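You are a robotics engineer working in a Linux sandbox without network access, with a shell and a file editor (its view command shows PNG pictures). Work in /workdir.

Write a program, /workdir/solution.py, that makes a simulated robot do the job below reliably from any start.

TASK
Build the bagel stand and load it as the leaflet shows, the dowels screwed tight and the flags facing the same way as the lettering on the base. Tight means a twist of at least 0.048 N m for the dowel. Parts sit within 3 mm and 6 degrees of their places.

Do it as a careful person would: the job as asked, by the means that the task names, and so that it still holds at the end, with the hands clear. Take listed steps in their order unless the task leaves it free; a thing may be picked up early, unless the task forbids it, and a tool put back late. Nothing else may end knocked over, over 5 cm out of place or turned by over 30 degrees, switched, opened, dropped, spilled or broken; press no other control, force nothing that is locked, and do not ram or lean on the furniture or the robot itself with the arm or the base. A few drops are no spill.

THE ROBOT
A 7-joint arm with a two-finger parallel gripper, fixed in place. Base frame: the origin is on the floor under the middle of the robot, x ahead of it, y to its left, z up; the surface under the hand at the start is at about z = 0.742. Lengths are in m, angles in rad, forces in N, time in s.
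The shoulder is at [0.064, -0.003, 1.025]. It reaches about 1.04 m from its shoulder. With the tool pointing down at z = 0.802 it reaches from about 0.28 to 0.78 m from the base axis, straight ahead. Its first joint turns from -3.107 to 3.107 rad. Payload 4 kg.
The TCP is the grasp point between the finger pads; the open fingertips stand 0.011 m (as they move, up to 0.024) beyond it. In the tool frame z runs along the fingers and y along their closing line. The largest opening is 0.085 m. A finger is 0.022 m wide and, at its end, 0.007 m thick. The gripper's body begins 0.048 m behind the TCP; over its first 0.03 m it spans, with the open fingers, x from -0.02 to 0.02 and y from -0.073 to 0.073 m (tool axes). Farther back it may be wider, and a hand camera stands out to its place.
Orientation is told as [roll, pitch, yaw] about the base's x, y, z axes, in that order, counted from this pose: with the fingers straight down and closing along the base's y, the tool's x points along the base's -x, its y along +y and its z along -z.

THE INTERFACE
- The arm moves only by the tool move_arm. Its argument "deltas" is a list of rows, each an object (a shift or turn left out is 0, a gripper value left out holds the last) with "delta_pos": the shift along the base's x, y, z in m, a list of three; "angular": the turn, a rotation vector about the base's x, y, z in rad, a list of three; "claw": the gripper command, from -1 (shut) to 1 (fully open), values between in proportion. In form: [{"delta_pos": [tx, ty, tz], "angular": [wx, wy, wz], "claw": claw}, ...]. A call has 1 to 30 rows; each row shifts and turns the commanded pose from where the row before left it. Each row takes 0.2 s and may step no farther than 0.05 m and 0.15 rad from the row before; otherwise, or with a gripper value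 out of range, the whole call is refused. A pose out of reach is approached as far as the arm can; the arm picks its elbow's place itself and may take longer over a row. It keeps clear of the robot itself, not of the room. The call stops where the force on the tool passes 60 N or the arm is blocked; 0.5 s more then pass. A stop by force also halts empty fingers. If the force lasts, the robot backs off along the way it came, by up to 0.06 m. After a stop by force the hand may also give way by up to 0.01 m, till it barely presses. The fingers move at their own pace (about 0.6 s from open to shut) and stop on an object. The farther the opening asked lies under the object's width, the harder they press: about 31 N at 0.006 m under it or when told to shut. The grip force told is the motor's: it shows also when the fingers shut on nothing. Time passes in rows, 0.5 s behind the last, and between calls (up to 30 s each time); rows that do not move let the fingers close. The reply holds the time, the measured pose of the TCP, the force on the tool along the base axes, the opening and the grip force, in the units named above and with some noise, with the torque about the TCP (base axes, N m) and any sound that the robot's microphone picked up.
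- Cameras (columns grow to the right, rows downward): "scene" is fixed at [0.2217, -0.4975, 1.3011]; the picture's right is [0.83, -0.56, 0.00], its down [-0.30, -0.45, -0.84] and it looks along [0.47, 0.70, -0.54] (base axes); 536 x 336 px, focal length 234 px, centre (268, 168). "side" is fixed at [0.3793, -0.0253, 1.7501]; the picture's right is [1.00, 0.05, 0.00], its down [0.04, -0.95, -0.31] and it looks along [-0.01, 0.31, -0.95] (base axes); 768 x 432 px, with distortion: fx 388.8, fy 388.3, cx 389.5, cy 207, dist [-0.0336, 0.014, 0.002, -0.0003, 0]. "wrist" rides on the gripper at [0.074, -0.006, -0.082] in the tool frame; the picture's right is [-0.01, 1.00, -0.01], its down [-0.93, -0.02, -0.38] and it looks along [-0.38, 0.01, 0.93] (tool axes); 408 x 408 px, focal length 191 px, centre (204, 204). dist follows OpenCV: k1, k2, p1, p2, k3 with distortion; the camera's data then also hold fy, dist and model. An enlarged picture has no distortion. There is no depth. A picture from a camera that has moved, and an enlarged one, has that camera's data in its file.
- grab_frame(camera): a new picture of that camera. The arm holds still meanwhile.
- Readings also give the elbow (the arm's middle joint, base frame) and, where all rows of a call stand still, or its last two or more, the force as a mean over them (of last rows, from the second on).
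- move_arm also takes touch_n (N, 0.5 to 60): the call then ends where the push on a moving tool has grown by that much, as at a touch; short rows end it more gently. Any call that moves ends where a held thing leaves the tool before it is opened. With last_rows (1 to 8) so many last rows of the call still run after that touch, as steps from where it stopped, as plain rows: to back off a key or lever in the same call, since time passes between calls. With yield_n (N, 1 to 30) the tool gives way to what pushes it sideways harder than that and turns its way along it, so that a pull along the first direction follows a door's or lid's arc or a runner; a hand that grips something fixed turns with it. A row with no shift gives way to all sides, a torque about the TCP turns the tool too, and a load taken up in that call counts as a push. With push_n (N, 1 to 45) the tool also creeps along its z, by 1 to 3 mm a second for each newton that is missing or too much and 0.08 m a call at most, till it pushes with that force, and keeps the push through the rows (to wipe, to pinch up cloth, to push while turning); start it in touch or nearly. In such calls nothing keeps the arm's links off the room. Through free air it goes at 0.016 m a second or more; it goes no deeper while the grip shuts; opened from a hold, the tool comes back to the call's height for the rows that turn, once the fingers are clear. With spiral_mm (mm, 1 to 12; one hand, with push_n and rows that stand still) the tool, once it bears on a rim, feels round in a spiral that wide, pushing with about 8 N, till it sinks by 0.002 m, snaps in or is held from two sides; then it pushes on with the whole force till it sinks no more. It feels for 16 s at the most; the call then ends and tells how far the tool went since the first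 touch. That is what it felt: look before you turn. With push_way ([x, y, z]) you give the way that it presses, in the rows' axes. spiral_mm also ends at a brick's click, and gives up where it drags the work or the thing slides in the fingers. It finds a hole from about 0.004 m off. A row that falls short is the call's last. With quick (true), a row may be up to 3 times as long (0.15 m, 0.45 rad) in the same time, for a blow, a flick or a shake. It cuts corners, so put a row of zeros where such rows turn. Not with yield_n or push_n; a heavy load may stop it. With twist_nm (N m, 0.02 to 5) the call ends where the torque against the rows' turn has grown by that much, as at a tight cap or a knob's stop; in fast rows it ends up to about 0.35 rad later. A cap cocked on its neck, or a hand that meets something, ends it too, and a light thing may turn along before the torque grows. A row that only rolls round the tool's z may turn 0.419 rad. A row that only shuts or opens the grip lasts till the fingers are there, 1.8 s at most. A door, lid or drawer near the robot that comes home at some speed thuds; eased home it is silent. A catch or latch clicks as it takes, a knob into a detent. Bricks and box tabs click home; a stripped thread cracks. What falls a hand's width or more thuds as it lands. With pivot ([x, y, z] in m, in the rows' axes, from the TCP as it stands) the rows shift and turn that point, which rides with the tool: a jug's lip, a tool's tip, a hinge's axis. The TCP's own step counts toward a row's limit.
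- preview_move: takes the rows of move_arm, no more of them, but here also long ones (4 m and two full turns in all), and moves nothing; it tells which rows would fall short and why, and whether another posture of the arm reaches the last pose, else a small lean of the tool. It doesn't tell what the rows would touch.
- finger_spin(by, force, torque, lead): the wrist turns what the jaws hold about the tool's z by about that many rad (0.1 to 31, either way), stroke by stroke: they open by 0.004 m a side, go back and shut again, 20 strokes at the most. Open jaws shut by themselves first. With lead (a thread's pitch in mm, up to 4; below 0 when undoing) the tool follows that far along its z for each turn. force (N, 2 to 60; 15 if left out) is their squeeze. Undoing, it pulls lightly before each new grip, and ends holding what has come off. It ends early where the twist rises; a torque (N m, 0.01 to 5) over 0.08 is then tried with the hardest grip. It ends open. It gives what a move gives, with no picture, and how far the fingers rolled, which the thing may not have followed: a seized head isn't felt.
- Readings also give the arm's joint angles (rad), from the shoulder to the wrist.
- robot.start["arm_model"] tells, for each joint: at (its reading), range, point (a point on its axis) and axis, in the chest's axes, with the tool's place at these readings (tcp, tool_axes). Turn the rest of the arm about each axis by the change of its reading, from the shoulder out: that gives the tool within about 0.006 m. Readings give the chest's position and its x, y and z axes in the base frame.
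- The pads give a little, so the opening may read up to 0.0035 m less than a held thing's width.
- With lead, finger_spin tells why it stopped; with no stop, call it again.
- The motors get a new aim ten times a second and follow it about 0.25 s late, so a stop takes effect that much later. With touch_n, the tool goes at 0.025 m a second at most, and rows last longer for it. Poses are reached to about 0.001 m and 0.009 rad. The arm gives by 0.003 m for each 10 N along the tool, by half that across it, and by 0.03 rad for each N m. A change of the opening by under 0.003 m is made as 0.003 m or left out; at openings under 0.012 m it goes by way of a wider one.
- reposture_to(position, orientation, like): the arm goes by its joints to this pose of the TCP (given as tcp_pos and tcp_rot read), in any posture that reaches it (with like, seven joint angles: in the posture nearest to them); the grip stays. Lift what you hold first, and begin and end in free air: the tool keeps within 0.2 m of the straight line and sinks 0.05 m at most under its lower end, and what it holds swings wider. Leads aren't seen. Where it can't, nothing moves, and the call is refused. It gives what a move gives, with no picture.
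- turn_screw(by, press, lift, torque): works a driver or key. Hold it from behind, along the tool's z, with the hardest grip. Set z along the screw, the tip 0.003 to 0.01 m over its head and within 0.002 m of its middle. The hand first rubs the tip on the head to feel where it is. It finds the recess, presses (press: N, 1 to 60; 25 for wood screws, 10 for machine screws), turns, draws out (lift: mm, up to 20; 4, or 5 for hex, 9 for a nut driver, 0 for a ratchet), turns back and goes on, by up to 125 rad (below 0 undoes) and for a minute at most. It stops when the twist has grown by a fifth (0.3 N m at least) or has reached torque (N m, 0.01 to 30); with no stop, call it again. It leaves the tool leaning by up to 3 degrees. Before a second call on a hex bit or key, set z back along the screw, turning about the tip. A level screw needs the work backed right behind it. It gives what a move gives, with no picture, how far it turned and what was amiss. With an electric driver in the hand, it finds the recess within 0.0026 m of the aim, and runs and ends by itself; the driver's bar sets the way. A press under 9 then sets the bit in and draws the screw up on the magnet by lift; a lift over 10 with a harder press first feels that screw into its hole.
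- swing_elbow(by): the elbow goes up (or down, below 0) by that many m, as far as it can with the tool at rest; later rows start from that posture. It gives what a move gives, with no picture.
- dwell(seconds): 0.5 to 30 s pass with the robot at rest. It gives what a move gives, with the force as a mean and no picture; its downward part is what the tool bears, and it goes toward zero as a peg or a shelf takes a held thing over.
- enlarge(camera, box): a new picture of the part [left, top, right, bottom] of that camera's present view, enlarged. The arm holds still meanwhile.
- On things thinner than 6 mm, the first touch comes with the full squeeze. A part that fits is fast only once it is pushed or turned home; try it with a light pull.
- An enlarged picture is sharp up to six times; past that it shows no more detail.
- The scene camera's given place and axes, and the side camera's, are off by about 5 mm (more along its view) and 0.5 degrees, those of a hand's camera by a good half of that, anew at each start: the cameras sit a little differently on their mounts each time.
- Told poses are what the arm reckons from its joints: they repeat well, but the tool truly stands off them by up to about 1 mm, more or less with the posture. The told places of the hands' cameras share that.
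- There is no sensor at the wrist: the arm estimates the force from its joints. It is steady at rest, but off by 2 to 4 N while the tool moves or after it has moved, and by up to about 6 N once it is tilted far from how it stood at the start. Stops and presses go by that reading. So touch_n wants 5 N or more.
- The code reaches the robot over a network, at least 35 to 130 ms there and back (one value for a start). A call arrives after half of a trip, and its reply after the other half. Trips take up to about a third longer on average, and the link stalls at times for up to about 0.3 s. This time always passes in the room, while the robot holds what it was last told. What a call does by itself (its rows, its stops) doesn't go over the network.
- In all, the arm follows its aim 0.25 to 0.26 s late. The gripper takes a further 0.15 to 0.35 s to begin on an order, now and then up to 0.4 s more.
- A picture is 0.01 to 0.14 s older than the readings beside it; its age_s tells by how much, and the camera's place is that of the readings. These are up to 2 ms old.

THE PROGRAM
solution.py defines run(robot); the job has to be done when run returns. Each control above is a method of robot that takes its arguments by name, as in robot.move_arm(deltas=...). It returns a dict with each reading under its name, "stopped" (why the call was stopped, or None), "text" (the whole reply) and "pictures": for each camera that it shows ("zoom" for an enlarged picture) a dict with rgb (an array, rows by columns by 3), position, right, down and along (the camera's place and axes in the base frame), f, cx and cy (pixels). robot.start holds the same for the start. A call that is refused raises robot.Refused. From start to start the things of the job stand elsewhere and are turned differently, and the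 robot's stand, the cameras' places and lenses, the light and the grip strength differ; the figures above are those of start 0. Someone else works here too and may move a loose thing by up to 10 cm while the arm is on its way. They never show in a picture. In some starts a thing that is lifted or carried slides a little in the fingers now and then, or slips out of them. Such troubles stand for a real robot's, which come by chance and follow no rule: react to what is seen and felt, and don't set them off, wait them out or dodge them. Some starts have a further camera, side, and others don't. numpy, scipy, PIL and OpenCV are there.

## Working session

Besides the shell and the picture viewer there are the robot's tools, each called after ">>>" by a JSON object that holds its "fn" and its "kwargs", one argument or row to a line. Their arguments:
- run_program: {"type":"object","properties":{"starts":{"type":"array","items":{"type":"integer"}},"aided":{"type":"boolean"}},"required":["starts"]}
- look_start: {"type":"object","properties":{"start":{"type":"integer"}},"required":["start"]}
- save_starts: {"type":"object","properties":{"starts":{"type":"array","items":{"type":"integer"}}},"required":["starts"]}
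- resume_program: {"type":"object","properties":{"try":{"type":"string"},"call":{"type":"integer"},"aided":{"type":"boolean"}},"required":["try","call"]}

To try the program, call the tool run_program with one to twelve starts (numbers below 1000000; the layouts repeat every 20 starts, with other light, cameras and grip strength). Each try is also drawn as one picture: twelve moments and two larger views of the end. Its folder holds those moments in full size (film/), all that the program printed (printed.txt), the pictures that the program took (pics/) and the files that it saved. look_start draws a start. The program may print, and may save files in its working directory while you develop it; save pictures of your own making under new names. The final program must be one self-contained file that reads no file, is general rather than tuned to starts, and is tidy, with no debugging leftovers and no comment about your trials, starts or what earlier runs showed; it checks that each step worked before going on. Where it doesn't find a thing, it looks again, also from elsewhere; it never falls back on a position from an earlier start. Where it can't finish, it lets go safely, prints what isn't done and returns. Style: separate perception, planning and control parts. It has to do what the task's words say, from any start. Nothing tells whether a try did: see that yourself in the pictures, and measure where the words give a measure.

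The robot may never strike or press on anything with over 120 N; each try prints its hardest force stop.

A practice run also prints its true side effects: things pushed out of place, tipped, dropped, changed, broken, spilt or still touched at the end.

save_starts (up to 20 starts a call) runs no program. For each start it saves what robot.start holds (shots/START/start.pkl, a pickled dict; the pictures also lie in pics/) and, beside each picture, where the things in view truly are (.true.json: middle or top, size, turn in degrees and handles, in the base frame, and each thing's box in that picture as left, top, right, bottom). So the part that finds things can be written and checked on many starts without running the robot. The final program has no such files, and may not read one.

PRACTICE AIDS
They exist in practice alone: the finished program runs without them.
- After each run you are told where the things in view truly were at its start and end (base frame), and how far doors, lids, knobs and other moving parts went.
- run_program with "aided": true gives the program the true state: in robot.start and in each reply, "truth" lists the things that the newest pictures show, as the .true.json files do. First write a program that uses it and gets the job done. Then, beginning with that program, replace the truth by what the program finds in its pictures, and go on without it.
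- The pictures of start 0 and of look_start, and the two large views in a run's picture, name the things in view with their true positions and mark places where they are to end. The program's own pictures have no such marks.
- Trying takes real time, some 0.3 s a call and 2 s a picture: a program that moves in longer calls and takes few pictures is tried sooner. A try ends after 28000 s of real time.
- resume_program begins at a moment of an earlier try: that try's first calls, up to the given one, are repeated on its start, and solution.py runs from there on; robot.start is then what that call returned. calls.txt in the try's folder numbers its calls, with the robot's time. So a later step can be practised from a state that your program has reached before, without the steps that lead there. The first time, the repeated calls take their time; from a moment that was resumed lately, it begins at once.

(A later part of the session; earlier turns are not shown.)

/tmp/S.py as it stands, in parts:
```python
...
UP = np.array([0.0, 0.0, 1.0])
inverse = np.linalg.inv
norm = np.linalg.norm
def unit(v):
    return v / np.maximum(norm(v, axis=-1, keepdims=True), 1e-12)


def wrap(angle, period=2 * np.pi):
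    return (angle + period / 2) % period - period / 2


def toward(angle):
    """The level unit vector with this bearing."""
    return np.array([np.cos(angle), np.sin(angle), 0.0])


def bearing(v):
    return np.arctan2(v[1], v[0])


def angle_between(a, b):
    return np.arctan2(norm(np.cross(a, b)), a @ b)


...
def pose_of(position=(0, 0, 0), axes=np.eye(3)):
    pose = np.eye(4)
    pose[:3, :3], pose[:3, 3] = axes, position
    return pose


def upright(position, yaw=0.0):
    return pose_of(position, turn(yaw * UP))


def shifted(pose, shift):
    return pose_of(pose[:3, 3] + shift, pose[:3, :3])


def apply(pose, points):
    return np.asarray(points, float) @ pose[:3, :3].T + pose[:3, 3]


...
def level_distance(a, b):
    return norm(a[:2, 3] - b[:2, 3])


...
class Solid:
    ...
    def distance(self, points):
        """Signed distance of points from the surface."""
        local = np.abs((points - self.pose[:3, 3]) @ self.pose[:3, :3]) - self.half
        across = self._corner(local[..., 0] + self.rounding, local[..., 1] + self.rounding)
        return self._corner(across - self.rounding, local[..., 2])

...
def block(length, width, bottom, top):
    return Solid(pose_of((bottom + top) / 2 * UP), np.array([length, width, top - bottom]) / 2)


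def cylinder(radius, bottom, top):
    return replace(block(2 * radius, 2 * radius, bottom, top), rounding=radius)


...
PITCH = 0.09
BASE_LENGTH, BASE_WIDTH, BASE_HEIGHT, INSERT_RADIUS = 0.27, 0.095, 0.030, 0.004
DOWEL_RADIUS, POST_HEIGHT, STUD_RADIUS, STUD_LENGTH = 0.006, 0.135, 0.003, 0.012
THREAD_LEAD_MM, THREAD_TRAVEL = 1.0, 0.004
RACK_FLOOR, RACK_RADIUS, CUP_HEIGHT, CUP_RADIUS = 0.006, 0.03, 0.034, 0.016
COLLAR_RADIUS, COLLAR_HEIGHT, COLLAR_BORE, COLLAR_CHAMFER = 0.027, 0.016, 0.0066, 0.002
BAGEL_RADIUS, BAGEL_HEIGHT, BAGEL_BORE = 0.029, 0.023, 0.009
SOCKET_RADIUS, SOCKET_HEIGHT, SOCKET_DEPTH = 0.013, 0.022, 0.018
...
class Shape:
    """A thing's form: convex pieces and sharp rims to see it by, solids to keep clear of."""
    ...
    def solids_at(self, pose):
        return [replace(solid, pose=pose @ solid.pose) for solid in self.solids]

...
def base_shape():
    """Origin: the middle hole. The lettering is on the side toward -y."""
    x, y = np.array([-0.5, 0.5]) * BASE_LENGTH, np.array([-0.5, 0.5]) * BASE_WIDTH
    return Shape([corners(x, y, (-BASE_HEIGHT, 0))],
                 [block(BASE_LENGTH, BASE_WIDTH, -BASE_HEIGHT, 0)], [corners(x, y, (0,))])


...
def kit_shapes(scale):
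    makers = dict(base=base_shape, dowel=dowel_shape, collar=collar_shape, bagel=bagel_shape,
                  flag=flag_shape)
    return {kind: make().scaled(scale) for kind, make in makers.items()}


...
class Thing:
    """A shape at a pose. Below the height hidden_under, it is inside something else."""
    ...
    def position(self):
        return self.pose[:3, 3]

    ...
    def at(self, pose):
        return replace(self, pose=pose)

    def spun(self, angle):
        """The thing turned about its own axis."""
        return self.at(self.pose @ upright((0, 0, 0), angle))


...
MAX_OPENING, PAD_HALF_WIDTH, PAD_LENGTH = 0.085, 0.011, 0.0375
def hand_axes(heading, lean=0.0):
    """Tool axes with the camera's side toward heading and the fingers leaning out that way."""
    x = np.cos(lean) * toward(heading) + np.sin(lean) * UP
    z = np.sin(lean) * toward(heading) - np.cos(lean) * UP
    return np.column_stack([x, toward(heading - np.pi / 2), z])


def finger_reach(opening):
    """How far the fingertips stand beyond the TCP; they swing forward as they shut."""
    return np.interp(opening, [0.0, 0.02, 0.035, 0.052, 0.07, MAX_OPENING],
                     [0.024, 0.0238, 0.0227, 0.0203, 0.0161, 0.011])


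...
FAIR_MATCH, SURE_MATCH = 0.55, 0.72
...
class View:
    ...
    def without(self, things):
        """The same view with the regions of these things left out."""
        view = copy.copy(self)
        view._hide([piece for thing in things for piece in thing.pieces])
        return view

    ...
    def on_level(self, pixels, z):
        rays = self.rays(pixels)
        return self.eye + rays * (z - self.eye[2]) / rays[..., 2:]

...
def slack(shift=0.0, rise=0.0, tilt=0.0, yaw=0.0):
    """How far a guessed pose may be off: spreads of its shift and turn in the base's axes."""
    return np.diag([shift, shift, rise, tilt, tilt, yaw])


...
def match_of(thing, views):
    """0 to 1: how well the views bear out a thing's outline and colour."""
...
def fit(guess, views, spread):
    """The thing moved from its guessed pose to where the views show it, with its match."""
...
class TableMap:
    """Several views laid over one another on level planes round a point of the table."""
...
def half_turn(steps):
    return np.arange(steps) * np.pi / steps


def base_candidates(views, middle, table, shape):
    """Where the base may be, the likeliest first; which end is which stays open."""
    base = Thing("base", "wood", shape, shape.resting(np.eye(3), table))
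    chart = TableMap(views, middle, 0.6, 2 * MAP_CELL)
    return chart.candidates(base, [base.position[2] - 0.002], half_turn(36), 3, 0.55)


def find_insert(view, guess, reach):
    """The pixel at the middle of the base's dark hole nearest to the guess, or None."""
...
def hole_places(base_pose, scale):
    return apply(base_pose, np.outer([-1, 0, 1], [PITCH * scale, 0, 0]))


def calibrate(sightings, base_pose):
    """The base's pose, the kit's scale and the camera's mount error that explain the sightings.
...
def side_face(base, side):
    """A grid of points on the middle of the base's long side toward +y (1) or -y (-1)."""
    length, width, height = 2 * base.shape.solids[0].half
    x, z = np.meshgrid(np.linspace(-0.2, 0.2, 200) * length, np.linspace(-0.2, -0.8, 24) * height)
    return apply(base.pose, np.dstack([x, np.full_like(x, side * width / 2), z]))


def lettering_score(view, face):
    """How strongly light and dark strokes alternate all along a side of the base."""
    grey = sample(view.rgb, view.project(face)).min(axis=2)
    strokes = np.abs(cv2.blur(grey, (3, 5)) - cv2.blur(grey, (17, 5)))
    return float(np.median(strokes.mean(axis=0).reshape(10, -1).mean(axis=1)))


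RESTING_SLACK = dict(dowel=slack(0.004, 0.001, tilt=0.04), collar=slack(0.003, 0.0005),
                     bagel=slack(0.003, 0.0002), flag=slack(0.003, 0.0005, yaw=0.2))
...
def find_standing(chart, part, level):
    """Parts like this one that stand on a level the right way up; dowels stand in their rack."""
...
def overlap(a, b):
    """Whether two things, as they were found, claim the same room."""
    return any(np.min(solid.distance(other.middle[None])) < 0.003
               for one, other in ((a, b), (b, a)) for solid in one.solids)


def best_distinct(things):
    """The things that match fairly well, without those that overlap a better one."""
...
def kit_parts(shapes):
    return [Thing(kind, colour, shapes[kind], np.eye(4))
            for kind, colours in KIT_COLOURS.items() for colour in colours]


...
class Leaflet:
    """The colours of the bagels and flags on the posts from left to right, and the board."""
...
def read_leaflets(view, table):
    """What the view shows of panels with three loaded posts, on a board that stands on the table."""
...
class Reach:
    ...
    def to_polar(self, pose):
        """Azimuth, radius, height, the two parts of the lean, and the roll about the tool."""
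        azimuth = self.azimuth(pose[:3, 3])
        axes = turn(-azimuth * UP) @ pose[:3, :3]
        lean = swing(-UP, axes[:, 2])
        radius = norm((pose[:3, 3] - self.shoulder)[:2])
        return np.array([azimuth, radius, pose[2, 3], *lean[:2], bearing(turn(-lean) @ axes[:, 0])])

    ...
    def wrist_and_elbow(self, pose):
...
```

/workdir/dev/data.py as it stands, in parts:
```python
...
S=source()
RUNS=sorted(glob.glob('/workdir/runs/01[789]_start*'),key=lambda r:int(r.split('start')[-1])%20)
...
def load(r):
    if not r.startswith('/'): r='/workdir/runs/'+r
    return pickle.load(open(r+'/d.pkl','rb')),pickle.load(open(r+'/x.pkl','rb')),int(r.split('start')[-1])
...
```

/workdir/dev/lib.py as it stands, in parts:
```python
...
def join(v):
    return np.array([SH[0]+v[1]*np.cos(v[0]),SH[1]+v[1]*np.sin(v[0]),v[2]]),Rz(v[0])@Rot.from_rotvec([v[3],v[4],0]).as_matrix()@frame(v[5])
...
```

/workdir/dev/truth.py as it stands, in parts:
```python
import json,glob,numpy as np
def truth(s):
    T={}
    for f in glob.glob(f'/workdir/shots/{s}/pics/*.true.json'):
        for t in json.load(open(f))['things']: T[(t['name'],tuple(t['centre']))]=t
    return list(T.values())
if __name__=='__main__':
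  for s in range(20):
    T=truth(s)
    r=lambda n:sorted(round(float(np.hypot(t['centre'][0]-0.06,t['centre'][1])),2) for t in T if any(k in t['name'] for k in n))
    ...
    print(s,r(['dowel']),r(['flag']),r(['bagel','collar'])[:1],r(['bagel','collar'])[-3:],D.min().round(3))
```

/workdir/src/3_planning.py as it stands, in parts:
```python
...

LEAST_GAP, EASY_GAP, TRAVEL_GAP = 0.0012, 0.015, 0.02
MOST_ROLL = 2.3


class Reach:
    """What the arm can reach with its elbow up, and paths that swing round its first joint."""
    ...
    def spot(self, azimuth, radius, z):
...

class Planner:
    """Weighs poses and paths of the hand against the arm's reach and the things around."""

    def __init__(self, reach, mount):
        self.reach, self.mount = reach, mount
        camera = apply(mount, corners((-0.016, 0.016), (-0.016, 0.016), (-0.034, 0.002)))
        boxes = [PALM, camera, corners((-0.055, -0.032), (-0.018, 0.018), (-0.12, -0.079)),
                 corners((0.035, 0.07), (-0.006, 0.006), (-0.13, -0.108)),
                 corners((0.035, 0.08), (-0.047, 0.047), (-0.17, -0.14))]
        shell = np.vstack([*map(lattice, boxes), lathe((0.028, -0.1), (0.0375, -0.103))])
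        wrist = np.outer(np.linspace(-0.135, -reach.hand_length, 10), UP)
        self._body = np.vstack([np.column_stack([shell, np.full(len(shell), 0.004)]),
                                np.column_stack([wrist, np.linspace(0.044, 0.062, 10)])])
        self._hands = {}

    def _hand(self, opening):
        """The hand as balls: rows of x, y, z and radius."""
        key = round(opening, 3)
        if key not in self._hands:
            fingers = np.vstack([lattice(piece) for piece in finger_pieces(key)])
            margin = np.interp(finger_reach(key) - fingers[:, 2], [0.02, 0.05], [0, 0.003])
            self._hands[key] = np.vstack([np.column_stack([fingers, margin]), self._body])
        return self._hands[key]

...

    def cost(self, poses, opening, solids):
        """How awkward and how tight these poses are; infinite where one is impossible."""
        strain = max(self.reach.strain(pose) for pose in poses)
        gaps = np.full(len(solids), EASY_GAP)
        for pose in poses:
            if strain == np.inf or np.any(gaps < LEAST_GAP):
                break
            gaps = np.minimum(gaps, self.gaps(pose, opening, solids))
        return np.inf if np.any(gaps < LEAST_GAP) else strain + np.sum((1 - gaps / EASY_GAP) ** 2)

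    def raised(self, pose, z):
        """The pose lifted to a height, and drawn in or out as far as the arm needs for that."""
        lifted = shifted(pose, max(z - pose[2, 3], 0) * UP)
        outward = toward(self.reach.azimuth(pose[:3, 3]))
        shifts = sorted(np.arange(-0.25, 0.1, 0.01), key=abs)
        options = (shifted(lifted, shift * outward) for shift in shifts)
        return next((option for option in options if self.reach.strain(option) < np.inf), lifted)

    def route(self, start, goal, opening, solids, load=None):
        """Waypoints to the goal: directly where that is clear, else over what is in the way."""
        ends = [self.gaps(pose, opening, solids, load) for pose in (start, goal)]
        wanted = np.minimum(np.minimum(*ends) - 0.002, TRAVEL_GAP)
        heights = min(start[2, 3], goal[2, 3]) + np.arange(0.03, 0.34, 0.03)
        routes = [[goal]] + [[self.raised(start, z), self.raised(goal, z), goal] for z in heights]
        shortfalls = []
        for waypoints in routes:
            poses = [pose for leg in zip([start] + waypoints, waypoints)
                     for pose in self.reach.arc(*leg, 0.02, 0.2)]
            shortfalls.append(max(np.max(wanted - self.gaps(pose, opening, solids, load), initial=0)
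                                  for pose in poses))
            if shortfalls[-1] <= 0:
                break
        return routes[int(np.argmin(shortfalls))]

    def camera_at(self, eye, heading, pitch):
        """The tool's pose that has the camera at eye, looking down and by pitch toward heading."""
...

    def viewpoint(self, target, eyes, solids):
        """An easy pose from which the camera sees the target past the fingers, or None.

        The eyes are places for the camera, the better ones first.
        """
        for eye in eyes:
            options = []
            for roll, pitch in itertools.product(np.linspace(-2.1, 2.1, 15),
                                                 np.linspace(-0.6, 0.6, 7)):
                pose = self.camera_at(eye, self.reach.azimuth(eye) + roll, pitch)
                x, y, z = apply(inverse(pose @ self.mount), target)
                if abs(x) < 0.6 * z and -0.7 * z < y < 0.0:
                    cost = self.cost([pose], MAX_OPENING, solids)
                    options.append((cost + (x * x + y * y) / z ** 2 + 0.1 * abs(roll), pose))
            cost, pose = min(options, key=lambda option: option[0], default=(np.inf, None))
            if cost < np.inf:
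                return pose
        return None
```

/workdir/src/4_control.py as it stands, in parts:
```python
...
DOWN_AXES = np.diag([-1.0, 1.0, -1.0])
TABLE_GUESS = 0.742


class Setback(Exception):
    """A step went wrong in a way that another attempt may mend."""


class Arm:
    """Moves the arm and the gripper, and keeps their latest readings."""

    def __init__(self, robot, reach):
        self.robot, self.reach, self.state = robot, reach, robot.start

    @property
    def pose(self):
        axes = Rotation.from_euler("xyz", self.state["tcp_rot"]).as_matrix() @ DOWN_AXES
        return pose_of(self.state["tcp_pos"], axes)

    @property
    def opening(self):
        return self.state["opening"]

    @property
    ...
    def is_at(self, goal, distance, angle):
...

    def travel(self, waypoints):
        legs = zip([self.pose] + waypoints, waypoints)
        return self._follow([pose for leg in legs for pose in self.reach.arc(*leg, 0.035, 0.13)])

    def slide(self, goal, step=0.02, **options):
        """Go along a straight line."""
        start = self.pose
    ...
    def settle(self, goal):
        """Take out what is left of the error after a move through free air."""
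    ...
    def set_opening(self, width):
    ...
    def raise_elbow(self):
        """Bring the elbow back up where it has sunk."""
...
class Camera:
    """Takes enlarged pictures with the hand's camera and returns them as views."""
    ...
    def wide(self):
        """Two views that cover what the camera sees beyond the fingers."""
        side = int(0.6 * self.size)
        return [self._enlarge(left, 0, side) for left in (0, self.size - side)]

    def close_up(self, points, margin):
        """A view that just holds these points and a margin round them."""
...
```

```bash
cd /workdir && python3 - <<'EOF'
p='src/3_planning.py'; s=open(p).read()
s=s.replace('''LEAST_GAP, EASY_GAP, TRAVEL_GAP = 0.0012, 0.015, 0.02
MOST_ROLL = 2.3

''','''BAGEL_COUNTS = dict(golden=3, brown=2, lime=3)
LEAST_GAP, EASY_GAP, TRAVEL_GAP, TRAVEL_HEIGHT = 0.0012, 0.015, 0.025, 0.14
FINGERTIP_GAP, APPROACH = 0.0022, 0.05
MOST_ROLL = 2.3


@dataclass(frozen=True)
class Step:
    """A part to go on a post, with the nominal height of its origin over the base's top."""
    kind: str
    colour: str
    post: int
    height: float

    def __str__(self):
        return f"{self.colour} {self.kind} on the {('left', 'middle', 'right')[self.post]}"


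def job_steps(leaflet):
    """The leaflet's steps in their order: dowels, collars, layers of bagels, flags."""
    steps = [Step("dowel", "beech", post, POST_HEIGHT) for post in range(3)]
    steps += [Step("collar", "white", post, COLLAR_HEIGHT / 2) for post in range(3)]
    steps += [Step("bagel", colour, post, COLLAR_HEIGHT + (layer + 0.5) * BAGEL_HEIGHT)
              for layer in range(max(BAGEL_COUNTS.values()))
              for post, colour in enumerate(leaflet.bagels) if layer < BAGEL_COUNTS[colour]]
    return steps + [Step("flag", colour, post, POST_HEIGHT - SOCKET_DEPTH + SOCKET_HEIGHT)
                    for post, colour in enumerate(leaflet.flags)]


class Scene:
    """What is known to be on the table."""

    def __init__(self, base_pose, scale):
        self.scale, self.shapes = scale, kit_shapes(scale)
        self.base = Thing("base", "wood", self.shapes["base"], base_pose)
        self.table = base_pose[2, 3] - BASE_HEIGHT * scale
        self.fixtures = [block(4, 4, 0, self.table)]
        self.cups, self.loose, self.done = [], [], []
        self.work_area = list(self.base.points[:, :2])

    def seat(self, step):
        """The part of a step, where it belongs."""
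        pose = self.base.pose @ pose_of(self.scale * np.array([(step.post - 1) * PITCH, 0, step.height]))
        return Thing(step.kind, step.colour, self.shapes[step.kind], pose,
                     hidden_under=self.base.position[2] + 0.001)

    def post(self, number):
        return self.seat(Step("dowel", "beech", number, POST_HEIGHT))

    @property
    def fitted(self):
        return [self.seat(step) for step in self.done]

    def solids(self, but=None):
        things = [self.base] + self.fitted + self.loose
        return self.fixtures + self.cups + [solid for thing in things if thing is not but
                                            for solid in thing.solids]

    def note(self, found):
        """Take in newly seen loose parts; they replace what was thought to be there."""
        found = [thing for thing in best_distinct(found)
                 if all(solid.distance(thing.middle) > 0 for solid in self.fixtures + self.base.solids)]
        self.loose = found + [old for old in self.loose if not any(overlap(old, new) for new in found)]
        self.work_area += [thing.position[:2] for thing in found if thing.match > SURE_MATCH]
        for dowel in (thing for thing in found if thing.hidden_under):
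            foot = np.append(apply(dowel.pose, dowel.shape.bottom * UP)[:2], self.table)
            cup = Shape([], [cylinder(CUP_RADIUS, 0, CUP_HEIGHT), cylinder(RACK_RADIUS, 0, 0.008)])
            self.cups = cup.solids_at(pose_of(foot)) + [
                old for old in self.cups if level_distance(old.pose, pose_of(foot)) > 0.02]


# ---- Ways to hold a part.

@dataclass
class Grip:
    """The tool's pose in a part's frame, the part's width there, and the opening to come with."""
    hand: np.ndarray
    width: float
    opening: float
    penalty: float


def pinch(axes, height, width, depth, across=0.0):
    """The tool's pose that has a point on the part's axis at a depth behind the fingertips."""
    return pose_of(height * UP - axes @ [across, 0, finger_reach(width) - depth], axes)


def ring_grips(shape):
    """By the rim, clear of what it lies on. A leaning hand can follow it down the post."""
    width, room = 2 * shape.solids[0].half[0], shape.height / 2 - FINGERTIP_GAP
    for lean, penalty in ((0.58, 0), (0.72, 0.5), (0.3, 0.1), (0.0, 0.1)):
        across = (room / (np.sin(lean) + np.cos(lean)) - PAD_HALF_WIDTH) * min(1, lean / 0.5)
        depth = (room - (across + PAD_HALF_WIDTH) * np.sin(lean)) / np.cos(lean)
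        hand = pinch(hand_axes(0, lean), 0, width, depth, across)
        yield Grip(hand, width, width + 0.014, penalty)
        yield Grip(hand, width, width + 0.008, penalty + 0.7)


def dowel_grips(shape):
    """Near the top. With little lean the camera sees the stud."""
    width = 2 * shape.solids[0].half[0]
    for lean, penalty in ((0.25, 0), (0.0, 0.3), (0.42, 0.8), (0.6, 2.0), (0.8, 3.0)):
        yield Grip(pinch(hand_axes(0, lean), -0.016, width, 0.016), width, 0.032, penalty)


def flag_grips(shape):
    """By the plate's faces, or else by its ends."""
    length, thickness, height = 2 * shape.solids[1].half
    for lean, penalty in ((0.0, 0), (0.3, 0.1), (0.55, 0.4), (0.8, 1.0)):
        depth = 0.013 - 0.004 * lean
        yield Grip(pinch(hand_axes(0, lean), 0.6 * height, thickness, depth), thickness, 0.03, penalty)
        yield Grip(pinch(hand_axes(np.pi / 2, lean), 0.45 * height, length, depth), length,
                   length + 0.02, penalty + 1)


def grips_for(part):
    return dict(dowel=dowel_grips, flag=flag_grips).get(part.kind, ring_grips)(part.shape)


def equal_poses(part):
    """The poses that a part's symmetry doesn't tell apart."""
    return [part.spun(2 * angle).pose for angle in half_turn(2 if part.kind == "flag" else 24)]


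def stand_off(seated, hand, entry):
    """The part's pose over and short of the point that it enters by, so that both are in view."""
    back, over = dict(dowel=(0.022, 0.015), flag=(0.036, 0.045)).get(seated.kind, (0.046, 0.015))
    heading = unit(np.cross(UP, hand[:3, 1]))
    return pose_of(entry - back * heading + (over - seated.shape.bottom) * UP, seated.pose[:3, :3])


@dataclass
class Delivery:
    """How a held part goes to its seat: its pose there, and from how high it is let go."""
    seated: Thing
    drop: float


# ---- The arm and its paths.

''')
a=s.index("class Planner:"); b=s.index("    def _hand(self")
s=s[:a]+s[a:b].replace("self.reach, self.mount = reach, mount","self.reach, self.mount, self.scene = reach, mount, None")+s[b:]
a=s.index("    def cost(self"); b=s.index("    def raised(")
s=s[:a]+'''    def tightness(self, pose, opening, solids):
        """Grows as the hand comes near things or strays from the work area; infinite at a touch."""
        gaps = self.gaps(pose, opening, solids)
        if gaps.min() < LEAST_GAP:
            return np.inf
        points = apply(pose, self._hand(opening)[::4, :3])
        borders = ConvexHull(self.scene.work_area + [self.reach.shoulder[:2]]).equations
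        outside = (points[:, :2] @ borders[:, :2].T + borders[:, 2]).max(axis=1)
        strayed = np.max(outside - 0.04 - 0.3 * (points[:, 2] - self.scene.table), initial=0)
        return 0.25 * np.sum(np.maximum(EASY_GAP / gaps - 1, 0)) + (strayed / 0.03) ** 2

    @staticmethod
    def cheapest(options, further_cost):
        """The least total cost and its choice, from (cost, choice) pairs and a dearer second cost."""
        best = np.inf, None
        for cost, choice in sorted(options, key=lambda option: option[0]):
            if cost >= best[0]:
                break
            best = min(best, (cost + further_cost(choice), choice), key=lambda option: option[0])
        return best

    def delivery(self, step, grip):
        """The cost and the best way of bringing a part that is held like this to its seat."""
        seat, solids, options = self.scene.seat(step), self.scene.solids(), []
        entry = self.scene.entry(step)
        for pose in equal_poses(seat):
            hand = pose @ grip.hand
            waiting = stand_off(seat.at(pose), hand, entry) @ grip.hand
            strain = max(self.reach.strain(hand), self.reach.strain(waiting))
            options += [(strain + drop / 0.02, Delivery(seat.at(pose), drop))
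                        for drop in (np.arange(0, 0.1, 0.008) if seat.shape.bore else [0])]

        def tightness(option):
            hand = shifted(option.seated.pose, option.drop * UP) @ grip.hand
            return self.tightness(hand, grip.width + 0.01, solids)

        return self.cheapest(options, tightness)

    def grasp(self, part, step):
        """The best grip for a step's part and the part's pose that it refers to, or None."""
        solids, options, deliveries = self.scene.solids(but=part), [], {}
        for grip, pose in itertools.product(grips_for(part), equal_poses(part)):
            hand = pose @ grip.hand
            strain = max(self.reach.strain(hand), self.reach.strain(shifted(hand, APPROACH * UP)))
            options.append((grip.penalty + strain, (grip, pose)))

        def further_cost(option):
            grip, pose = option
            cost, key = self.tightness(pose @ grip.hand, grip.opening, solids), grip.hand.tobytes()
            if cost < np.inf and key not in deliveries:
                deliveries[key] = self.delivery(step, grip)[0]
            return cost + deliveries.get(key, 0)

        return self.cheapest(options, further_cost)[1]

'''+s[b:]
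a=s.index("    def route("); b=s.index("        shortfalls = []")
s=s[:a]+'''    def route(self, start, goal, opening, load=None):
        """Waypoints to the goal: up, over what is in the way, and down."""
        solids = self.scene.solids()
        ends = [self.gaps(pose, opening, solids, load) for pose in (start, goal)]
        wanted = np.minimum(np.minimum(*ends) - 0.002, TRAVEL_GAP)
        lowest = max(min(start[2, 3], goal[2, 3]), self.scene.table + TRAVEL_HEIGHT)
        routes = [[self.raised(start, z), self.raised(goal, z), goal]
                  for z in lowest + np.arange(0, 0.25, 0.03)]
'''+s[b:]
a=s.index("    def viewpoint(")
s=s[:a]+'''    def viewpoint(self, target, slant, start, opening, distance=0.3, side_cost=lambda side: 0):
        """An easy pose, near the start, from which the camera sees some points past the fingers.

        It looks at about that slant from upright; side_cost weighs the bearings to look from.
        """
        solids, middle, options = self.scene.solids(), target.mean(axis=0), []
        for side, tilt in itertools.product(2 * half_turn(16), (slant, 0.6 * slant)):
            eye = middle + distance * (np.sin(tilt) * toward(side) + np.cos(tilt) * UP)
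            sight = np.linspace(target, eye, 30)
            hidden = sum(np.mean((solid.distance(sight) < 0).any(axis=0))
                         for solid in solids if solid.distance(middle) > 0.003)
            cost = side_cost(side) + 4 * hidden + 3 * (slant - tilt)
            for roll, pitch in itertools.product(np.linspace(-1.8, 1.8, 7), (-0.4, -0.1, 0.2, 0.5)):
                pose = self.camera_at(eye, self.reach.azimuth(eye) + roll, pitch)
                x, y, z = (middle - eye) @ pose[:3, :3] @ self.mount[:3, :3]
                if abs(x) < 0.5 * z and -0.6 * z < y < 0.05 * z:
                    change = pose - start
                    way = 2 * norm(change[:3, 3]) + 0.3 * norm(change[:3, :3])
                    options.append((cost + way + self.reach.strain(pose), pose))
        return self.cheapest(options, lambda pose: np.sum(
            0.05 / np.maximum(self.gaps(pose, opening, solids), 1e-9) - 1)
            + self.tightness(pose, opening, solids))[1]
'''
s=s.replace('''    @property
    def fitted(self):''','''    def entry(self, step):
        """Where a step's part first meets the stand: at a hole for a dowel, else at a post's top."""
        if step.kind == "dowel":
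            return hole_places(self.base.pose, self.scale)[step.post]
        return self.post(step.post).position

    @property
    def fitted(self):''')
open(p,'w').write(s)

p='src/4_control.py'; s=open(p).read()
s=s.replace("side = int(0.6 * self.size)","side = int(0.68 * self.size)")
s=s.replace('''    def travel(self, waypoints):
        legs =''','''    def travel(self, waypoints):
        """Go along arcs round the first joint, after unwinding a wrist that is near its end."""
        last_joint = self.state["joint angles"][-1]
        if abs(last_joint) > 2.6:
            self.slide(self.pose @ upright((0, 0, 0), last_joint - 2.0 * np.sign(last_joint)))
        legs =''')
s=s.replace("TABLE_GUESS = 0.742\n",'''TABLE_GUESS = 0.742
ATTEMPTS = 6
TIGHTENING_TORQUE = 0.07
SOFT_GRIP, SOFT_GRIP_RANGE, BAGEL_STIFFNESS = 4.2, (3.2, 5.6), 2400
PLACE_TOLERANCE, TURN_TOLERANCE = 0.003, np.radians(6)
''')
s+='''

class Job:
    """Finds the kit, then takes the leaflet's steps one by one and checks each."""

    def __init__(self, robot):
        self.robot, self.reach = robot, Reach(robot.start)
        self.arm = Arm(robot, self.reach)
        self.camera = Camera(robot, self.arm)
        self.planner = Planner(self.reach, self.camera.mount)
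        self.scene, self.steps = None, []
        self.load = None    # the part in the hand, in the tool frame
        self.source = None  # the tool's pose where that part was taken

    # ---- Moving and looking.

    def go(self, goal):
        """Travel through free air."""
        for _ in range(2):
            waypoints = [goal]
            if self.scene:
                waypoints = self.planner.route(self.arm.pose, goal, self.arm.opening, self.load)
            if not self.arm.travel(waypoints):
                raise Setback(f"stopped on the way: {self.arm.state['stopped']}")
            self.arm.raise_elbow()
            if self.arm.is_at(goal, 0.004, 0.03):
                return
        raise Setback("a pose is out of reach")

    def look_at(self, points, margin, slant, **options):
        """Go where the camera sees these points well, and take a view of them."""
        pose = self.planner.viewpoint(points[::len(points) // 24 + 1], slant, self.arm.pose,
                                      self.arm.opening, **options)
        if pose is None:
            raise Setback("there is no place to look from")
        self.go(pose)
        return self.camera.close_up(points, margin)

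    def look_twice(self, points, margin, slant):
        """Two views from directions well apart."""
        first = self.look_at(points, margin, slant)
        used = bearing(first.eye - points.mean(axis=0))
        return [first, self.look_at(points, margin, slant,
                                    side_cost=lambda side: 3 * abs(abs(wrap(side - used)) - 1.7))]

    def overview(self, azimuth, table, far=False):
        """Wide views from high over the near or the far part of the table."""
        radius, height, pitch = (0.68, 0.42, 0.1) if far else (0.55, 0.46, -0.25)
        self.go(self.planner.camera_at(self.reach.spot(azimuth, radius, table + height), azimuth, pitch))
        return self.camera.wide()

    # ---- Finding the kit.

    def sight_holes(self, base_pose, scale, doubt):
        sightings = []
        for number, hole in enumerate(hole_places(base_pose, scale)):
            view = self.camera.close_up(hole, doubt + 0.008)
            pixel = find_insert(view, hole, doubt)
            if pixel is not None:
                sightings.append((view, number, pixel))
        return sightings

    def search_base(self):
        """A rough pose of the base and sightings of its three holes."""
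        ahead = self.reach.azimuth(self.arm.pose[:3, 3])
        for offset in (0, -0.6, 0.6, -0.3, 0.3, -1.0, 1.0):
            views = self.overview(ahead + offset, TABLE_GUESS)
            for guess in base_candidates(views, views[0].eye, TABLE_GUESS, base_shape()):
                sightings = self.sight_holes(guess.pose, 1.0, 0.028)
                if len(sightings) == 3:
                    return guess.pose, sightings
        raise Setback("the base is nowhere to be seen")

    def measure_base(self):
        """Locate the base and calibrate the camera, by the holes as seen from several sides."""
        guess, sightings = self.search_base()
        pose, scale, _, _ = calibrate(sightings, guess)
        azimuth = self.reach.azimuth(pose[:3, 3])
        stations = ((2.0, 0, 0.18), (0, 0.5, 0.2), (-2.0, 0, 0.18), (-1.0, 0.3, 0.22), (1.0, 0.3, 0.22))
        for count, (roll, lean, height) in enumerate(stations, 1):
            self.go(pose_of(pose[:3, 3] + height * UP - 0.08 * lean * toward(azimuth + roll),
                            hand_axes(azimuth + roll, lean)))
            sightings += self.sight_holes(pose, scale, 0.018)
            pose, scale, self.camera.mount_error, miss = calibrate(sightings, guess)
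            if count >= 3 and len(sightings) >= 11:
                break
        if miss > 0.0015:
            raise Setback("the views of the base's holes disagree")
        self.scene = self.planner.scene = Scene(pose, scale)

    def find_parts(self, views, middle, radius):
        scene = self.scene
        chart = TableMap([view.without(scene.fitted) for view in views], middle, radius)
        return [thing for part in kit_parts(scene.shapes)
                for thing in find_standing(chart, part, scene.table)]

    def survey(self, shift=0.0):
        """Look over the whole table and note the loose parts anew. Returns the views."""
        scene, views = self.scene, []
        azimuth = self.reach.azimuth(scene.base.position) + shift
        for offset, far in ((-0.55, False), (-0.3, True), (0.3, True), (0.55, False), (0, False)):
            views += self.overview(azimuth + offset, scene.table, far)
        if self.camera.cast is None:
            self.camera.cast = np.median([view.cast for view in views], axis=0)
            for view in views:
                view.cast = self.camera.cast
        scene.loose = []
        scene.note(self.find_parts(views, scene.base.position, 0.6))
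        return views

    def read_leaflet(self):
        for shift in (0, 0.15, -0.15):
            readings = [leaflet for view in self.survey(shift)
                        for leaflet in read_leaflets(view, self.scene.table)]
            if readings:
                leaflet = max(readings, key=lambda leaflet: leaflet.match)
                self.scene.fixtures.append(leaflet.board)
                return leaflet
        raise Setback("the leaflet is nowhere to be seen")

    def find_front(self):
        """Turn the base's frame so that the lettered side is its front."""
        base, scores = self.scene.base, {}
        for side in (1, -1):
            face, outward = side_face(base, side), bearing(side * base.pose[:3, 1])
            view = self.look_at(face[::23, ::20].reshape(-1, 3), 0.012, 0.55, distance=0.36,
                                side_cost=lambda bearing: 4 * abs(wrap(bearing - outward)))
            scores[side] = lettering_score(view, face)
        if scores[1] > scores[-1]:
            self.scene.base = base.spun(np.pi)

    # ---- Taking a part.

    def choose(self, step):
        """A part for the step, freshly looked at with its neighbours, and how to grasp it."""
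        scene = self.scene

        def fits(thing):
            return (thing.kind, thing.colour) == (step.kind, step.colour)

        def rank(thing):
            return -min(thing.match, SURE_MATCH), norm(thing.position - self.reach.shoulder)

        for known in sorted(filter(fits, scene.loose), key=rank):
            if known.kind == "dowel":
                views = self.look_twice(known.points, 0.05, 0.6)
            else:
                views = [self.look_at(known.points, 0.1, 0.25, distance=0.33)]
            scene.loose = [old for old in scene.loose if not overlap(old, known)]
            found = self.find_parts(views, known.middle, 0.16)
            scene.note(found)
            fresh = [thing for thing in found if fits(thing) and thing in scene.loose]
            part = min(fresh, key=lambda thing: level_distance(thing.pose, known.pose), default=None)
            plan = part and self.planner.grasp(part, step)
            if plan:
                scene.loose.remove(part)
                return part.at(plan[1]), plan[0], views
        raise Setback("no such part is found within the hand's reach")

    def squeeze_softly(self, width):
        """Close on soft food step by step, till the grip carries it and no further."""
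        opening = 1.025 * width - 0.002
        for _ in range(6):
            self.arm.set_opening(opening)
            if SOFT_GRIP_RANGE[0] < self.arm.squeeze < SOFT_GRIP_RANGE[1]:
                return
            self.arm.set_opening(opening + 0.005)
            opening -= (SOFT_GRIP - self.arm.last_squeeze) / BAGEL_STIFFNESS

    def holds(self, grip):
        return self.arm.squeeze > 1.5 and abs(self.arm.opening - grip.width) < 0.0025 + 0.1 * grip.width

    def take(self, part, grip, views):
        """Look once more from just over the part, then grasp and lift it."""
        arm = self.arm
        arm.set_opening(grip.opening)
        self.scene.loose.append(part)
        self.go(shifted(part.pose @ grip.hand, APPROACH * UP))
        self.scene.loose.remove(part)
        close = self.camera.close_up(part.points, 0.012)
        part = fit(part, [close] + views * (part.kind == "dowel"), RESTING_SLACK[part.kind] / 2)
        if match_of(part, [close]) < 0.4:
            raise Setback("the part is no longer where it was")
        self.source = part.pose @ grip.hand
        arm.slide(shifted(self.source, 0.8 * APPROACH * UP))
        arm.slide(self.source, 0.004, touch_n=7)
        if not arm.is_at(self.source, 0.003, 0.03):
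            raise Setback("the fingers met something on their way down")
        if part.kind == "bagel":
            self.squeeze_softly(grip.width)
        else:
            arm.set_opening(grip.width - 0.005 if grip.width > 0.02 else 0)
        self.load = replace(part, pose=inverse(arm.pose) @ part.pose, hidden_under=0.0)
        if not (self.holds(grip) and arm.slide(shifted(arm.pose, APPROACH * UP), 0.01)
                and self.holds(grip)):
            raise Setback("the part isn't in the hand")

    # ---- Putting it in place.

    def measure_load(self, view):
        """Correct the held part's pose in the hand from a view of it."""
        hand = self.arm.pose
        held, across = self.load.at(hand @ self.load.pose), hand[:3, 1]
        spread = np.zeros((6, 4))
        spread[:3, :3] = np.column_stack([0.002 * np.cross(UP, across), 0.001 * across, 0.0015 * UP])
        spread[3:, 3] = 0.015 * across
        seen = fit(held, [view], spread)
        if seen.match > 0.35:
            self.load = seen.at(inverse(hand) @ seen.pose)

    def sight_entry(self, step, view):
        """Where the view shows the hole or the post's top that the step's part goes to."""
        entry = self.scene.entry(step)
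        if step.kind == "dowel":
            pixel = find_insert(view, entry, 0.008)
            return None if pixel is None else view.on_level(pixel, entry[2])
        top = replace(self.scene.post(step.post), hidden_under=entry[2] - 0.025)
        seen = fit(top, [view.without([self.load.at(self.arm.pose @ self.load.pose)])], slack(0.0015))
        return seen.position if seen.match > 0.45 else None

    def put(self, step, grip):
        """Bring the held part over its place, line it up by sight, lower it and let go."""
        arm, entry = self.arm, self.scene.entry(step)
        delivery = self.planner.delivery(step, grip)[1]
        seated = delivery.seated
        self.go(stand_off(seated, seated.pose @ grip.hand, entry) @ inverse(self.load.pose))
        view = self.camera.close_up(np.vstack([apply(arm.pose, self.load.points), entry]), 0.014)
        self.measure_load(view)
        seen = self.sight_entry(step, view)
        if seen is None:
            raise Setback("the stand isn't where it was")
        home = shifted(seated.pose, seen - entry) @ inverse(self.load.pose)
        depth = entry[2] - seated.points[:, 2].min()
        home = self.thread_on(step, home, depth)
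        if seated.shape.bore:
            arm.slide(shifted(home, (delivery.drop + 0.0025) * UP), 0.005, touch_n=9)
        self.let_go(max(grip.width + 0.009, 0.026))
        arm.slide(shifted(arm.pose, max(home[2, 3] + depth + 0.02 - arm.pose[2, 3], APPROACH) * UP))

    def thread_on(self, step, home, depth):
        """Lower the part till it has entered, feeling round if it sits on the rim.

        Home is the tool's pose with the part in its seat, which lies that deep past the entry.
        Returns that pose as it was found to be.
        """
        arm = self.arm
        aim, enough = dict(dowel=(0.0085, 0.005), flag=(depth + 0.001, depth - 0.005)).get(
            step.kind, (0.018, 0.014))
        sideways, ahead = home[:3, 1], np.cross(UP, home[:3, 1])
        for a, b in ((0, 0), (1, 0), (-1, 0), (0, 1), (0, -1), (2, 0), (-2, 0), (3, 0), (-3, 0)):
            tried = shifted(home, 0.0025 * (a * ahead + b * sideways))
            over = shifted(tried, (depth + 0.006) * UP)
            if not arm.slide(over):
                break
            arm.settle(over)
            arm.slide(shifted(tried, (depth - aim) * UP), 0.0015, touch_n=6)
            if tried[2, 3] + depth - arm.pose[2, 3] > enough:
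                return tried
            arm.slide(over)
        raise Setback("the part doesn't go on")

    def let_go(self, opening):
        self.arm.set_opening(opening)
        self.load = None

    def tighten(self, step):
        """Grasp the dowel that stands in its hole from straight above, and screw it tight."""
        arm, post = self.arm, self.scene.post(step.post)
        axes = hand_axes(self.reach.azimuth(post.position))
        hand = pose_of(post.position + (THREAD_TRAVEL - 0.01) * UP, axes)
        arm.set_opening(0.036)
        arm.slide(shifted(hand, APPROACH * UP))
        arm.settle(shifted(hand, APPROACH * UP))
        self.camera.close_up(post.points, 0.015)
        if not arm.slide(hand, 0.005, touch_n=7):
            raise Setback("the fingers met something on their way down")
        stops = 0
        for _ in range(6):
            arm.state = self.robot.finger_spin(by=28, force=15, torque=TIGHTENING_TORQUE,
                                               lead=THREAD_LEAD_MM)
            stops = stops + 1 if "torque asked" in (arm.state["stopped"] or "") else 0
            if stops == 2:
                break
        arm.set_opening(0.03)
        arm.slide(shifted(arm.pose, APPROACH * UP))
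        if stops < 2:
            raise Setback("the dowel doesn't come tight")

    def inspect(self, step):
        """The step's part as two views show it on the stand."""
        seat = self.scene.seat(step)
        views = self.look_twice(seat.points, 0.02, 0.6)
        if seat.shape.bore:
            views = [view.without([self.scene.post(step.post)]) for view in views]
        return fit(seat, views, slack(0.002, 0.003, 0.03, 0.08 * (step.kind == "flag")))

    def do(self, step):
        part, grip, views = self.choose(step)
        self.take(part, grip, views)
        self.put(step, grip)
        if step.kind == "dowel":
            self.tighten(step)
        self.scene.done.append(step)
        self.inspect(step)

    def prepare(self):
        self.measure_base()
        self.steps = job_steps(self.read_leaflet())
        self.find_front()
'''
s=s.replace('''            self.arm.set_opening(opening + 0.005)
            opening -= (SOFT_GRIP - self.arm.last_squeeze) / BAGEL_STIFFNESS
''','''            opening -= (SOFT_GRIP - self.arm.squeeze) / BAGEL_STIFFNESS
            self.arm.set_opening(opening + 0.006)
''')
open(p,'w').write(s)
EOF
cat > dev/t9.py <<'EOF'
# offline: plan every grasp of every layout from the survey
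import sys; sys.path.insert(0,'/workdir/dev')
from data import *
import time
for r in RUNS[int(sys.argv[1])::2]:
    L,X,s=load(r); f=f'/tmp/sv{s}.pkl'
    reach=S.Reach(X['start']); pl=S.Planner(reach,X['mount']); sc=pl.scene=S.Scene(X['pose']@S.upright((0,0,0),np.pi),X['scale'])
    if not os.path.exists(f):
        cast=np.median([l['cast'] for l in L if l['tag']=='survey'],axis=0); V=[view(l,cast=cast) for l in L if l['tag']=='survey']
        ch=S.TableMap(V,X['pose'][:3,3],0.55); pickle.dump(([f for p in S.kit_parts(sc.shapes) for f in S.find_standing(ch,p,sc.table)],[l for v in V for l in S.read_leaflets(v,sc.table)]),open(f,'wb'))
    F,LL=pickle.load(open(f,'rb')); sc.fixtures+=[l.board for l in LL[:1]]; sc.note(F); out=[]; t0=time.time(); n=len(sc.loose)
    for st in S.job_steps(LL[0] if LL else S.Leaflet(('golden','brown','lime'),('yellow','red','green'),None,0)):
        c=sorted([t for t in sc.loose if (t.kind,t.colour)==(st.kind,st.colour)],key=lambda t:(-min(t.match,S.SURE_MATCH),S.norm(t.position-reach.shoulder))); p=None
        for t in c:
            p=pl.grasp(t,st)
            if p: break
        if not p: out.append('NONE'); sc.done.append(st); continue
        g,pose=p; H=pose@g.hand; gap=pl.gaps(H,g.opening,sc.solids(but=t))[1:].min(); d=pl.delivery(st,g)[1]
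        lean=S.angle_between(g.hand[:3,2],-S.UP); ti=pl.tightness(H,g.opening,sc.solids(but=t))
        out.append('%s%d%s%s%s%s'%(st.kind[0],round(lean*10),'e' if g.width>.03 and st.kind=='flag' else '','g%d'%(gap*1e3) if gap<.006 else '','v%d'%(d.drop*1e3) if d.drop else '','T%.0f'%ti if ti>2 else ''))
        sc.loose.remove(t); sc.done.append(st)
    print(s,n,'%.0fs'%(time.time()-t0),' '.join(out),flush=True)
EOF
export OMP_NUM_THREADS=1; (python3 dev/t9.py 0 & python3 dev/t9.py 1; wait)
```

```text
1 17 7s d2 d2 d2 c7v8 c7v8 c7v8 b7 b7 b7 b0v32 b6 b7 b7 b6v8 f0 f0 f3
20 17 8s d2 d2 d2 c7v8 c6v8 c7v8 b7 b6 b7 b7 b6 b7 b6v8 b6v8 NONE f0 f6eg2
3 17 7s d2 d2 d2 c7v8 c7v8 c7v8 b7 b7 b7 b7 b7 b7 b6v8 b6v8 f3 f0 f6e
22 17 8s d2 d2 d2 c7v8 c7v8 c7v8 b7 b7 b7 b7 b7 b7 b6v8 b6v8 f0 f3e f3
5 17 8s d2 d2 d2 c7v8 c7v8 c7v8 b7 b7 b7 b3v32 b0v32 b7 b0v16 b3v8 f3 f6 f3
24 17 8s d2 d2 d2 c7v8 c7v8 c7v8 b7 b7 b7 b7 b7 b0v32 b3v8 b6v8 f6 f6eT8 f0
7 16 7s d2 d2 d2 c7v8 c0v72 c7v8 b7 b6 b7 b7 b6 b7g4 b6v8 b6v8 f0 f0 NONE
26 18 9s d2 d2 d2 c7v16 c6v8 c7v16 b7 b7 b7 b0v40 b7 b7 b3v16 b6v8 f0 f0 f0
9 17 7s d2 d2 d2 c7v8 c7v8 c6v8 b7 b6 b7 b7 b6 b6 b6v8 b6v8 f6e f3 f0
28 17 7s d2 d2 d2 c7v16 c7v16 c7v16 b7 b7 b7 b7 b7 b6 b6v8 b6v8 f3 f0 f0
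11 19 9s d2 d2 d2 c7v8 c6v8 c7v8 b6 b7 b6 b6 b0v32 b7 b6v8 b6v8 f8e f6 f0
30 17 9s d2 d2 d2 c7v16 c7v16 c7v16 b7 b7 b7 b7 b7 b7 b6v8 b6v8 f6 f3 f0
13 18 9s d2 d2 d2 c7v8 c7v8 c7v8 b7 b6 b7 b6v24 b6v24 b7 b6v8 b3v8 f3e f3 f0
32 18 9s d2 d2 d2 c7v8 c7v8 c7v8 b6 b7 b7 b7 b7v8 b7 b3v16 b6v8 f3 f3e f0
15 17 8s d2 d2 d2 c7v8 c7v8 c6v8 b7 b7 b7 b7 b7 b7 b6v8 b6v8 f6g3 f0 f0
34 17 8s d4 d4g4 d4 c7v8 c7v8 c7v8 b7 b7 b7 b7 b3v32 b3v32 b6v8 b6v8 f0 f0 f3e
17 19 9s d2 d2 d2 c7v16 c6v8 c6v8 b7 b7 b7 b7 b3v32 b7 b6v8 b6v8 NONE f0 f3e
36 17 8s d4 d4 d2 c7v8 c7v8 c7v8 b7 b7 b7 b7 b7 b7 b3v8 b6v8 f3 f3e f3
19 18 9s d2 d2 d2 c7v16 c7v16 c7v16 b7 b7 b7 b7 b7 b7 b6v8 b0v16 f3 f0 f0
38 17 9s d2 d2 d2 c6v8 c7v8 c7v8 b7 b7 b7 b7 b6 b7 b3v16 b6v8 f0 f3 f0
```

```bash
cd /workdir && python3 - <<'EOF'
p='src/3_planning.py'; s=open(p).read()
s=s.replace("((0.58, 0), (0.72, 0.5), (0.3, 0.1), (0.0, 0.1))","((0.65, 0), (0.8, 1.0), (0.3, 0.1), (0.0, 0.1))")
s=s.replace('''        yield Grip(pinch(hand_axes(0, lean), 0.6 * height, thickness, depth), thickness, 0.03, penalty)
        yield Grip(pinch(hand_axes(np.pi / 2, lean), 0.45 * height, length, depth), length,
                   length + 0.02, penalty + 1)
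''','''        by_faces = pinch(hand_axes(0, lean), 0.6 * height, thickness, depth)
        by_ends = pinch(hand_axes(np.pi / 2, lean), 0.45 * height, length, depth)
        yield Grip(by_faces, thickness, 0.028, penalty)
        yield Grip(by_faces, thickness, 0.014, penalty + 0.7)
        yield Grip(by_ends, length, length + 0.018, penalty + 1.2)
        yield Grip(by_ends, length, length + 0.008, penalty + 1.9)
''')
a=s.index("def job_steps"); b=s.index("class Scene")
s=s[:a]+'''def job_stages(leaflet):
    """The leaflet's numbered stages in their order, each as steps whose order is free."""
    def stage(kind, colours, height, layer=0):
        return [Step(kind, colour, post, height) for post, colour in enumerate(colours)
                if layer < BAGEL_COUNTS.get(colour, 1)]

    layers = [stage("bagel", leaflet.bagels, COLLAR_HEIGHT + (layer + 0.5) * BAGEL_HEIGHT, layer)
              for layer in range(max(BAGEL_COUNTS.values()))]
    return [stage("dowel", ["beech"] * 3, POST_HEIGHT),
            stage("collar", ["white"] * 3, COLLAR_HEIGHT / 2), *layers,
            stage("flag", leaflet.flags, POST_HEIGHT - SOCKET_DEPTH + SOCKET_HEIGHT)]


'''+s[b:]
s=s.replace('''    def note(self, found):''','''    def parts_for(self, step):
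        return [thing for thing in self.loose if (thing.kind, thing.colour) == (step.kind, step.colour)]

    def note(self, found):''')
s=s.replace('''    def delivery(self, step, grip):''','''    def rank(self, part):
        """Parts that are surely recognised and near come first; that frees the way to far ones."""
        return -min(part.match, SURE_MATCH), norm(part.position - self.reach.shoulder)

    def delivery(self, step, grip):''')
open(p,'w').write(s)
p='dev/t9.py'; s=open(p).read()
s=s.replace("    for st in S.job_steps(LL[0] if LL else S.Leaflet(('golden','brown','lime'),('yellow','red','green'),None,0)):","    for st in (st for stage in S.job_stages(LL[0] if LL else S.Leaflet(('golden','brown','lime'),('yellow','red','green'),None,0)) for st in sorted(stage,key=lambda st:min([pl.rank(t) for t in sc.parts_for(st)],default=(0,9))[1])):")
open(p,'w').write(s)
EOF
export OMP_NUM_THREADS=1; (python3 dev/t9.py 0 & python3 dev/t9.py 1; wait) | sed 's/ b6//g; s/ d2//g'
```

```text
1 17 6s c6v8 c6v8 c6v8 b0v32v8v8 f0 f0 f3
20 17 7s c6v8 c6v8 c6v8v8v8 f0 f3eg4 f6eg2
3 17 6s c6v8 c6v8 c6v8v8v8 f0 f3 f6e
22 17 7s c6v8 c6v8 c6v8v8v8 f0 f3 f3
5 17 7s c6v8 c6v8 c6v8 b0v16 b3v8 f3 f3 f6
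24 17 7s c6v8 c6v8 c6v8 b0v32 b3v8v8 f0 f6 f6eT8
7 16 7s c6v8 c0v72 c6v8g4v8v8 f0 f0 NONE
26 18 8s c6v16 c6v16 c6v16 b0v40v8 b3v16 f0 f0 f0
9 17 6s c6v8 c6v8 c6v8v8v8 f0 f3 f6e
28 17 7s c6v16 c6v16 c6v16v8v8 f0 f0 f3
11 19 8s c6v8 c6v8 c6v8 b3v8v8 f0 f8e f6
30 17 7s c6v16 c6v16 c6v16v8v8 f0 f3 f6
13 18 8s c6v8 c6v8 c6v8 b3v8 b3v8 f0 f3 f3e
32 18 8s c6v8 c6v8 c6v8 b3v16v8 f0 f3 f3e
15 17 7s c6v8 c6v8 c6g5v8v8v8 f0 f0 f6g4
34 17 7s d4 d4g4 d4 c6v8 c6v8 c6g5v8 b3v32 b3v8v8 f0 f0 f0
17 19 8s c6v16 c6v16 c6v16v8v8 f0 f6 NONE
36 17 7s d4 d4 c6v8 c6v8 c6v8v8 b3v8 f3 f3 f3e
19 18 8s c6v16 c6v16 c6v16v8 b0v16 f0 f0 f3
38 17 7s c6v8 c6v8 c6v8v8 b3v16 f0 f0 f3
```

```bash
cd /workdir && cat > /tmp/a.py <<'EOF'
import sys; sys.path.insert(0,'/workdir/dev')
from data import *
for k,col in ((17,'yellow'),(4,'green')):
    L,X,s=load(RUNS[k]); reach=S.Reach(X['start']); pl=S.Planner(reach,X['mount']); sc=pl.scene=S.Scene(X['pose']@S.upright((0,0,0),np.pi),X['scale'])
    F,LL=pickle.load(open(f'/tmp/sv{s}.pkl','rb')); sc.fixtures+=[l.board for l in LL[:1]]; sc.note(F)
    st=S.job_stages(LL[0]); sc.done=[a for b in st for a in b if a.colour!=col]; step=[a for a in st[-1] if a.colour==col][0]
    t=sc.parts_for(step)[0]; sc.loose=[t]; print(s,t.position,t.match,[round(p.match,2) for p in F if p.colour==col],reach.upper_arm,reach.forearm,reach.hand_length)
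    for g in list(S.grips_for(t))[8::2]:
        for pose in S.equal_poses(t):
            H=pose@g.hand; w=reach.wrist_and_elbow(S.shifted(H,0.05*S.UP))[0]
            if abs(reach.to_polar(H)[5])<1.6: print(round(g.width,3),round(S.angle_between(H[:3,2],-S.UP),2),'strain %.2f %.2f st %.3f'%(reach.strain(H),reach.strain(S.shifted(H,0.05*S.UP)),S.norm(w-reach.shoulder)/.735),'gaps',pl.gaps(H,g.opening,sc.solids(but=t)).min().round(3),pl.gaps(H,g.opening,sc.solids(but=t)).argmin(),'T %.1f'%pl.tightness(H,g.opening,sc.solids(but=t)),'deliv %.1f'%pl.delivery(step,g)[0])
    print([ (i,x.pose[:3,3].round(2)) for i,x in enumerate(sc.solids()) if x.pose[2,3]>0.88])
EOF
python3 /tmp/a.py
```

```text
17 [0.82825046 0.3558923  0.7691233 ] 0.9492120188686551 [0.95, 0.31, 0.44, 0.33] 0.42071299005378954 0.3144739098876089 0.30950016155084636
0.004 0.55 strain inf inf st 1.123 gaps 0.023 0 T 0.5 deliv 1.0
0.048 0.55 strain 0.00 0.00 st 0.940 gaps -0.007 1 T inf deliv 0.0
0.004 0.8 strain inf inf st 1.116 gaps 0.023 0 T 3.4 deliv 1.2
0.048 0.8 strain 0.02 0.01 st 0.854 gaps -0.012 1 T inf deliv 0.2
[(25, array([0.45, 0.36, 0.9 ])), (26, array([0.45, 0.36, 0.92])), (27, array([0.51, 0.3 , 0.9 ])), (28, array([0.51, 0.3 , 0.92]))]
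24 [0.7185854  0.42414182 0.76064931] 0.712293380323 [0.48, 0.48, 0.71, 0.06] 0.4207865729796995 0.3144291971175705 0.30950001615508843
0.004 0.55 strain inf inf st 1.019 gaps -0.017 1 T inf deliv 0.8
0.047 0.55 strain 0.01 0.01 st 0.860 gaps 0.013 1 T 8.4 deliv 0.0
0.004 0.8 strain inf inf st 1.008 gaps -0.023 1 T inf deliv 1.2
0.047 0.8 strain 0.01 0.09 st 0.778 gaps 0.014 1 T 7.7 deliv 0.0
[(23, array([0.36, 0.52, 0.89])), (24, array([0.36, 0.52, 0.92])), (25, array([0.47, 0.39, 0.89])), (26, array([0.47, 0.39, 0.92]))]
```

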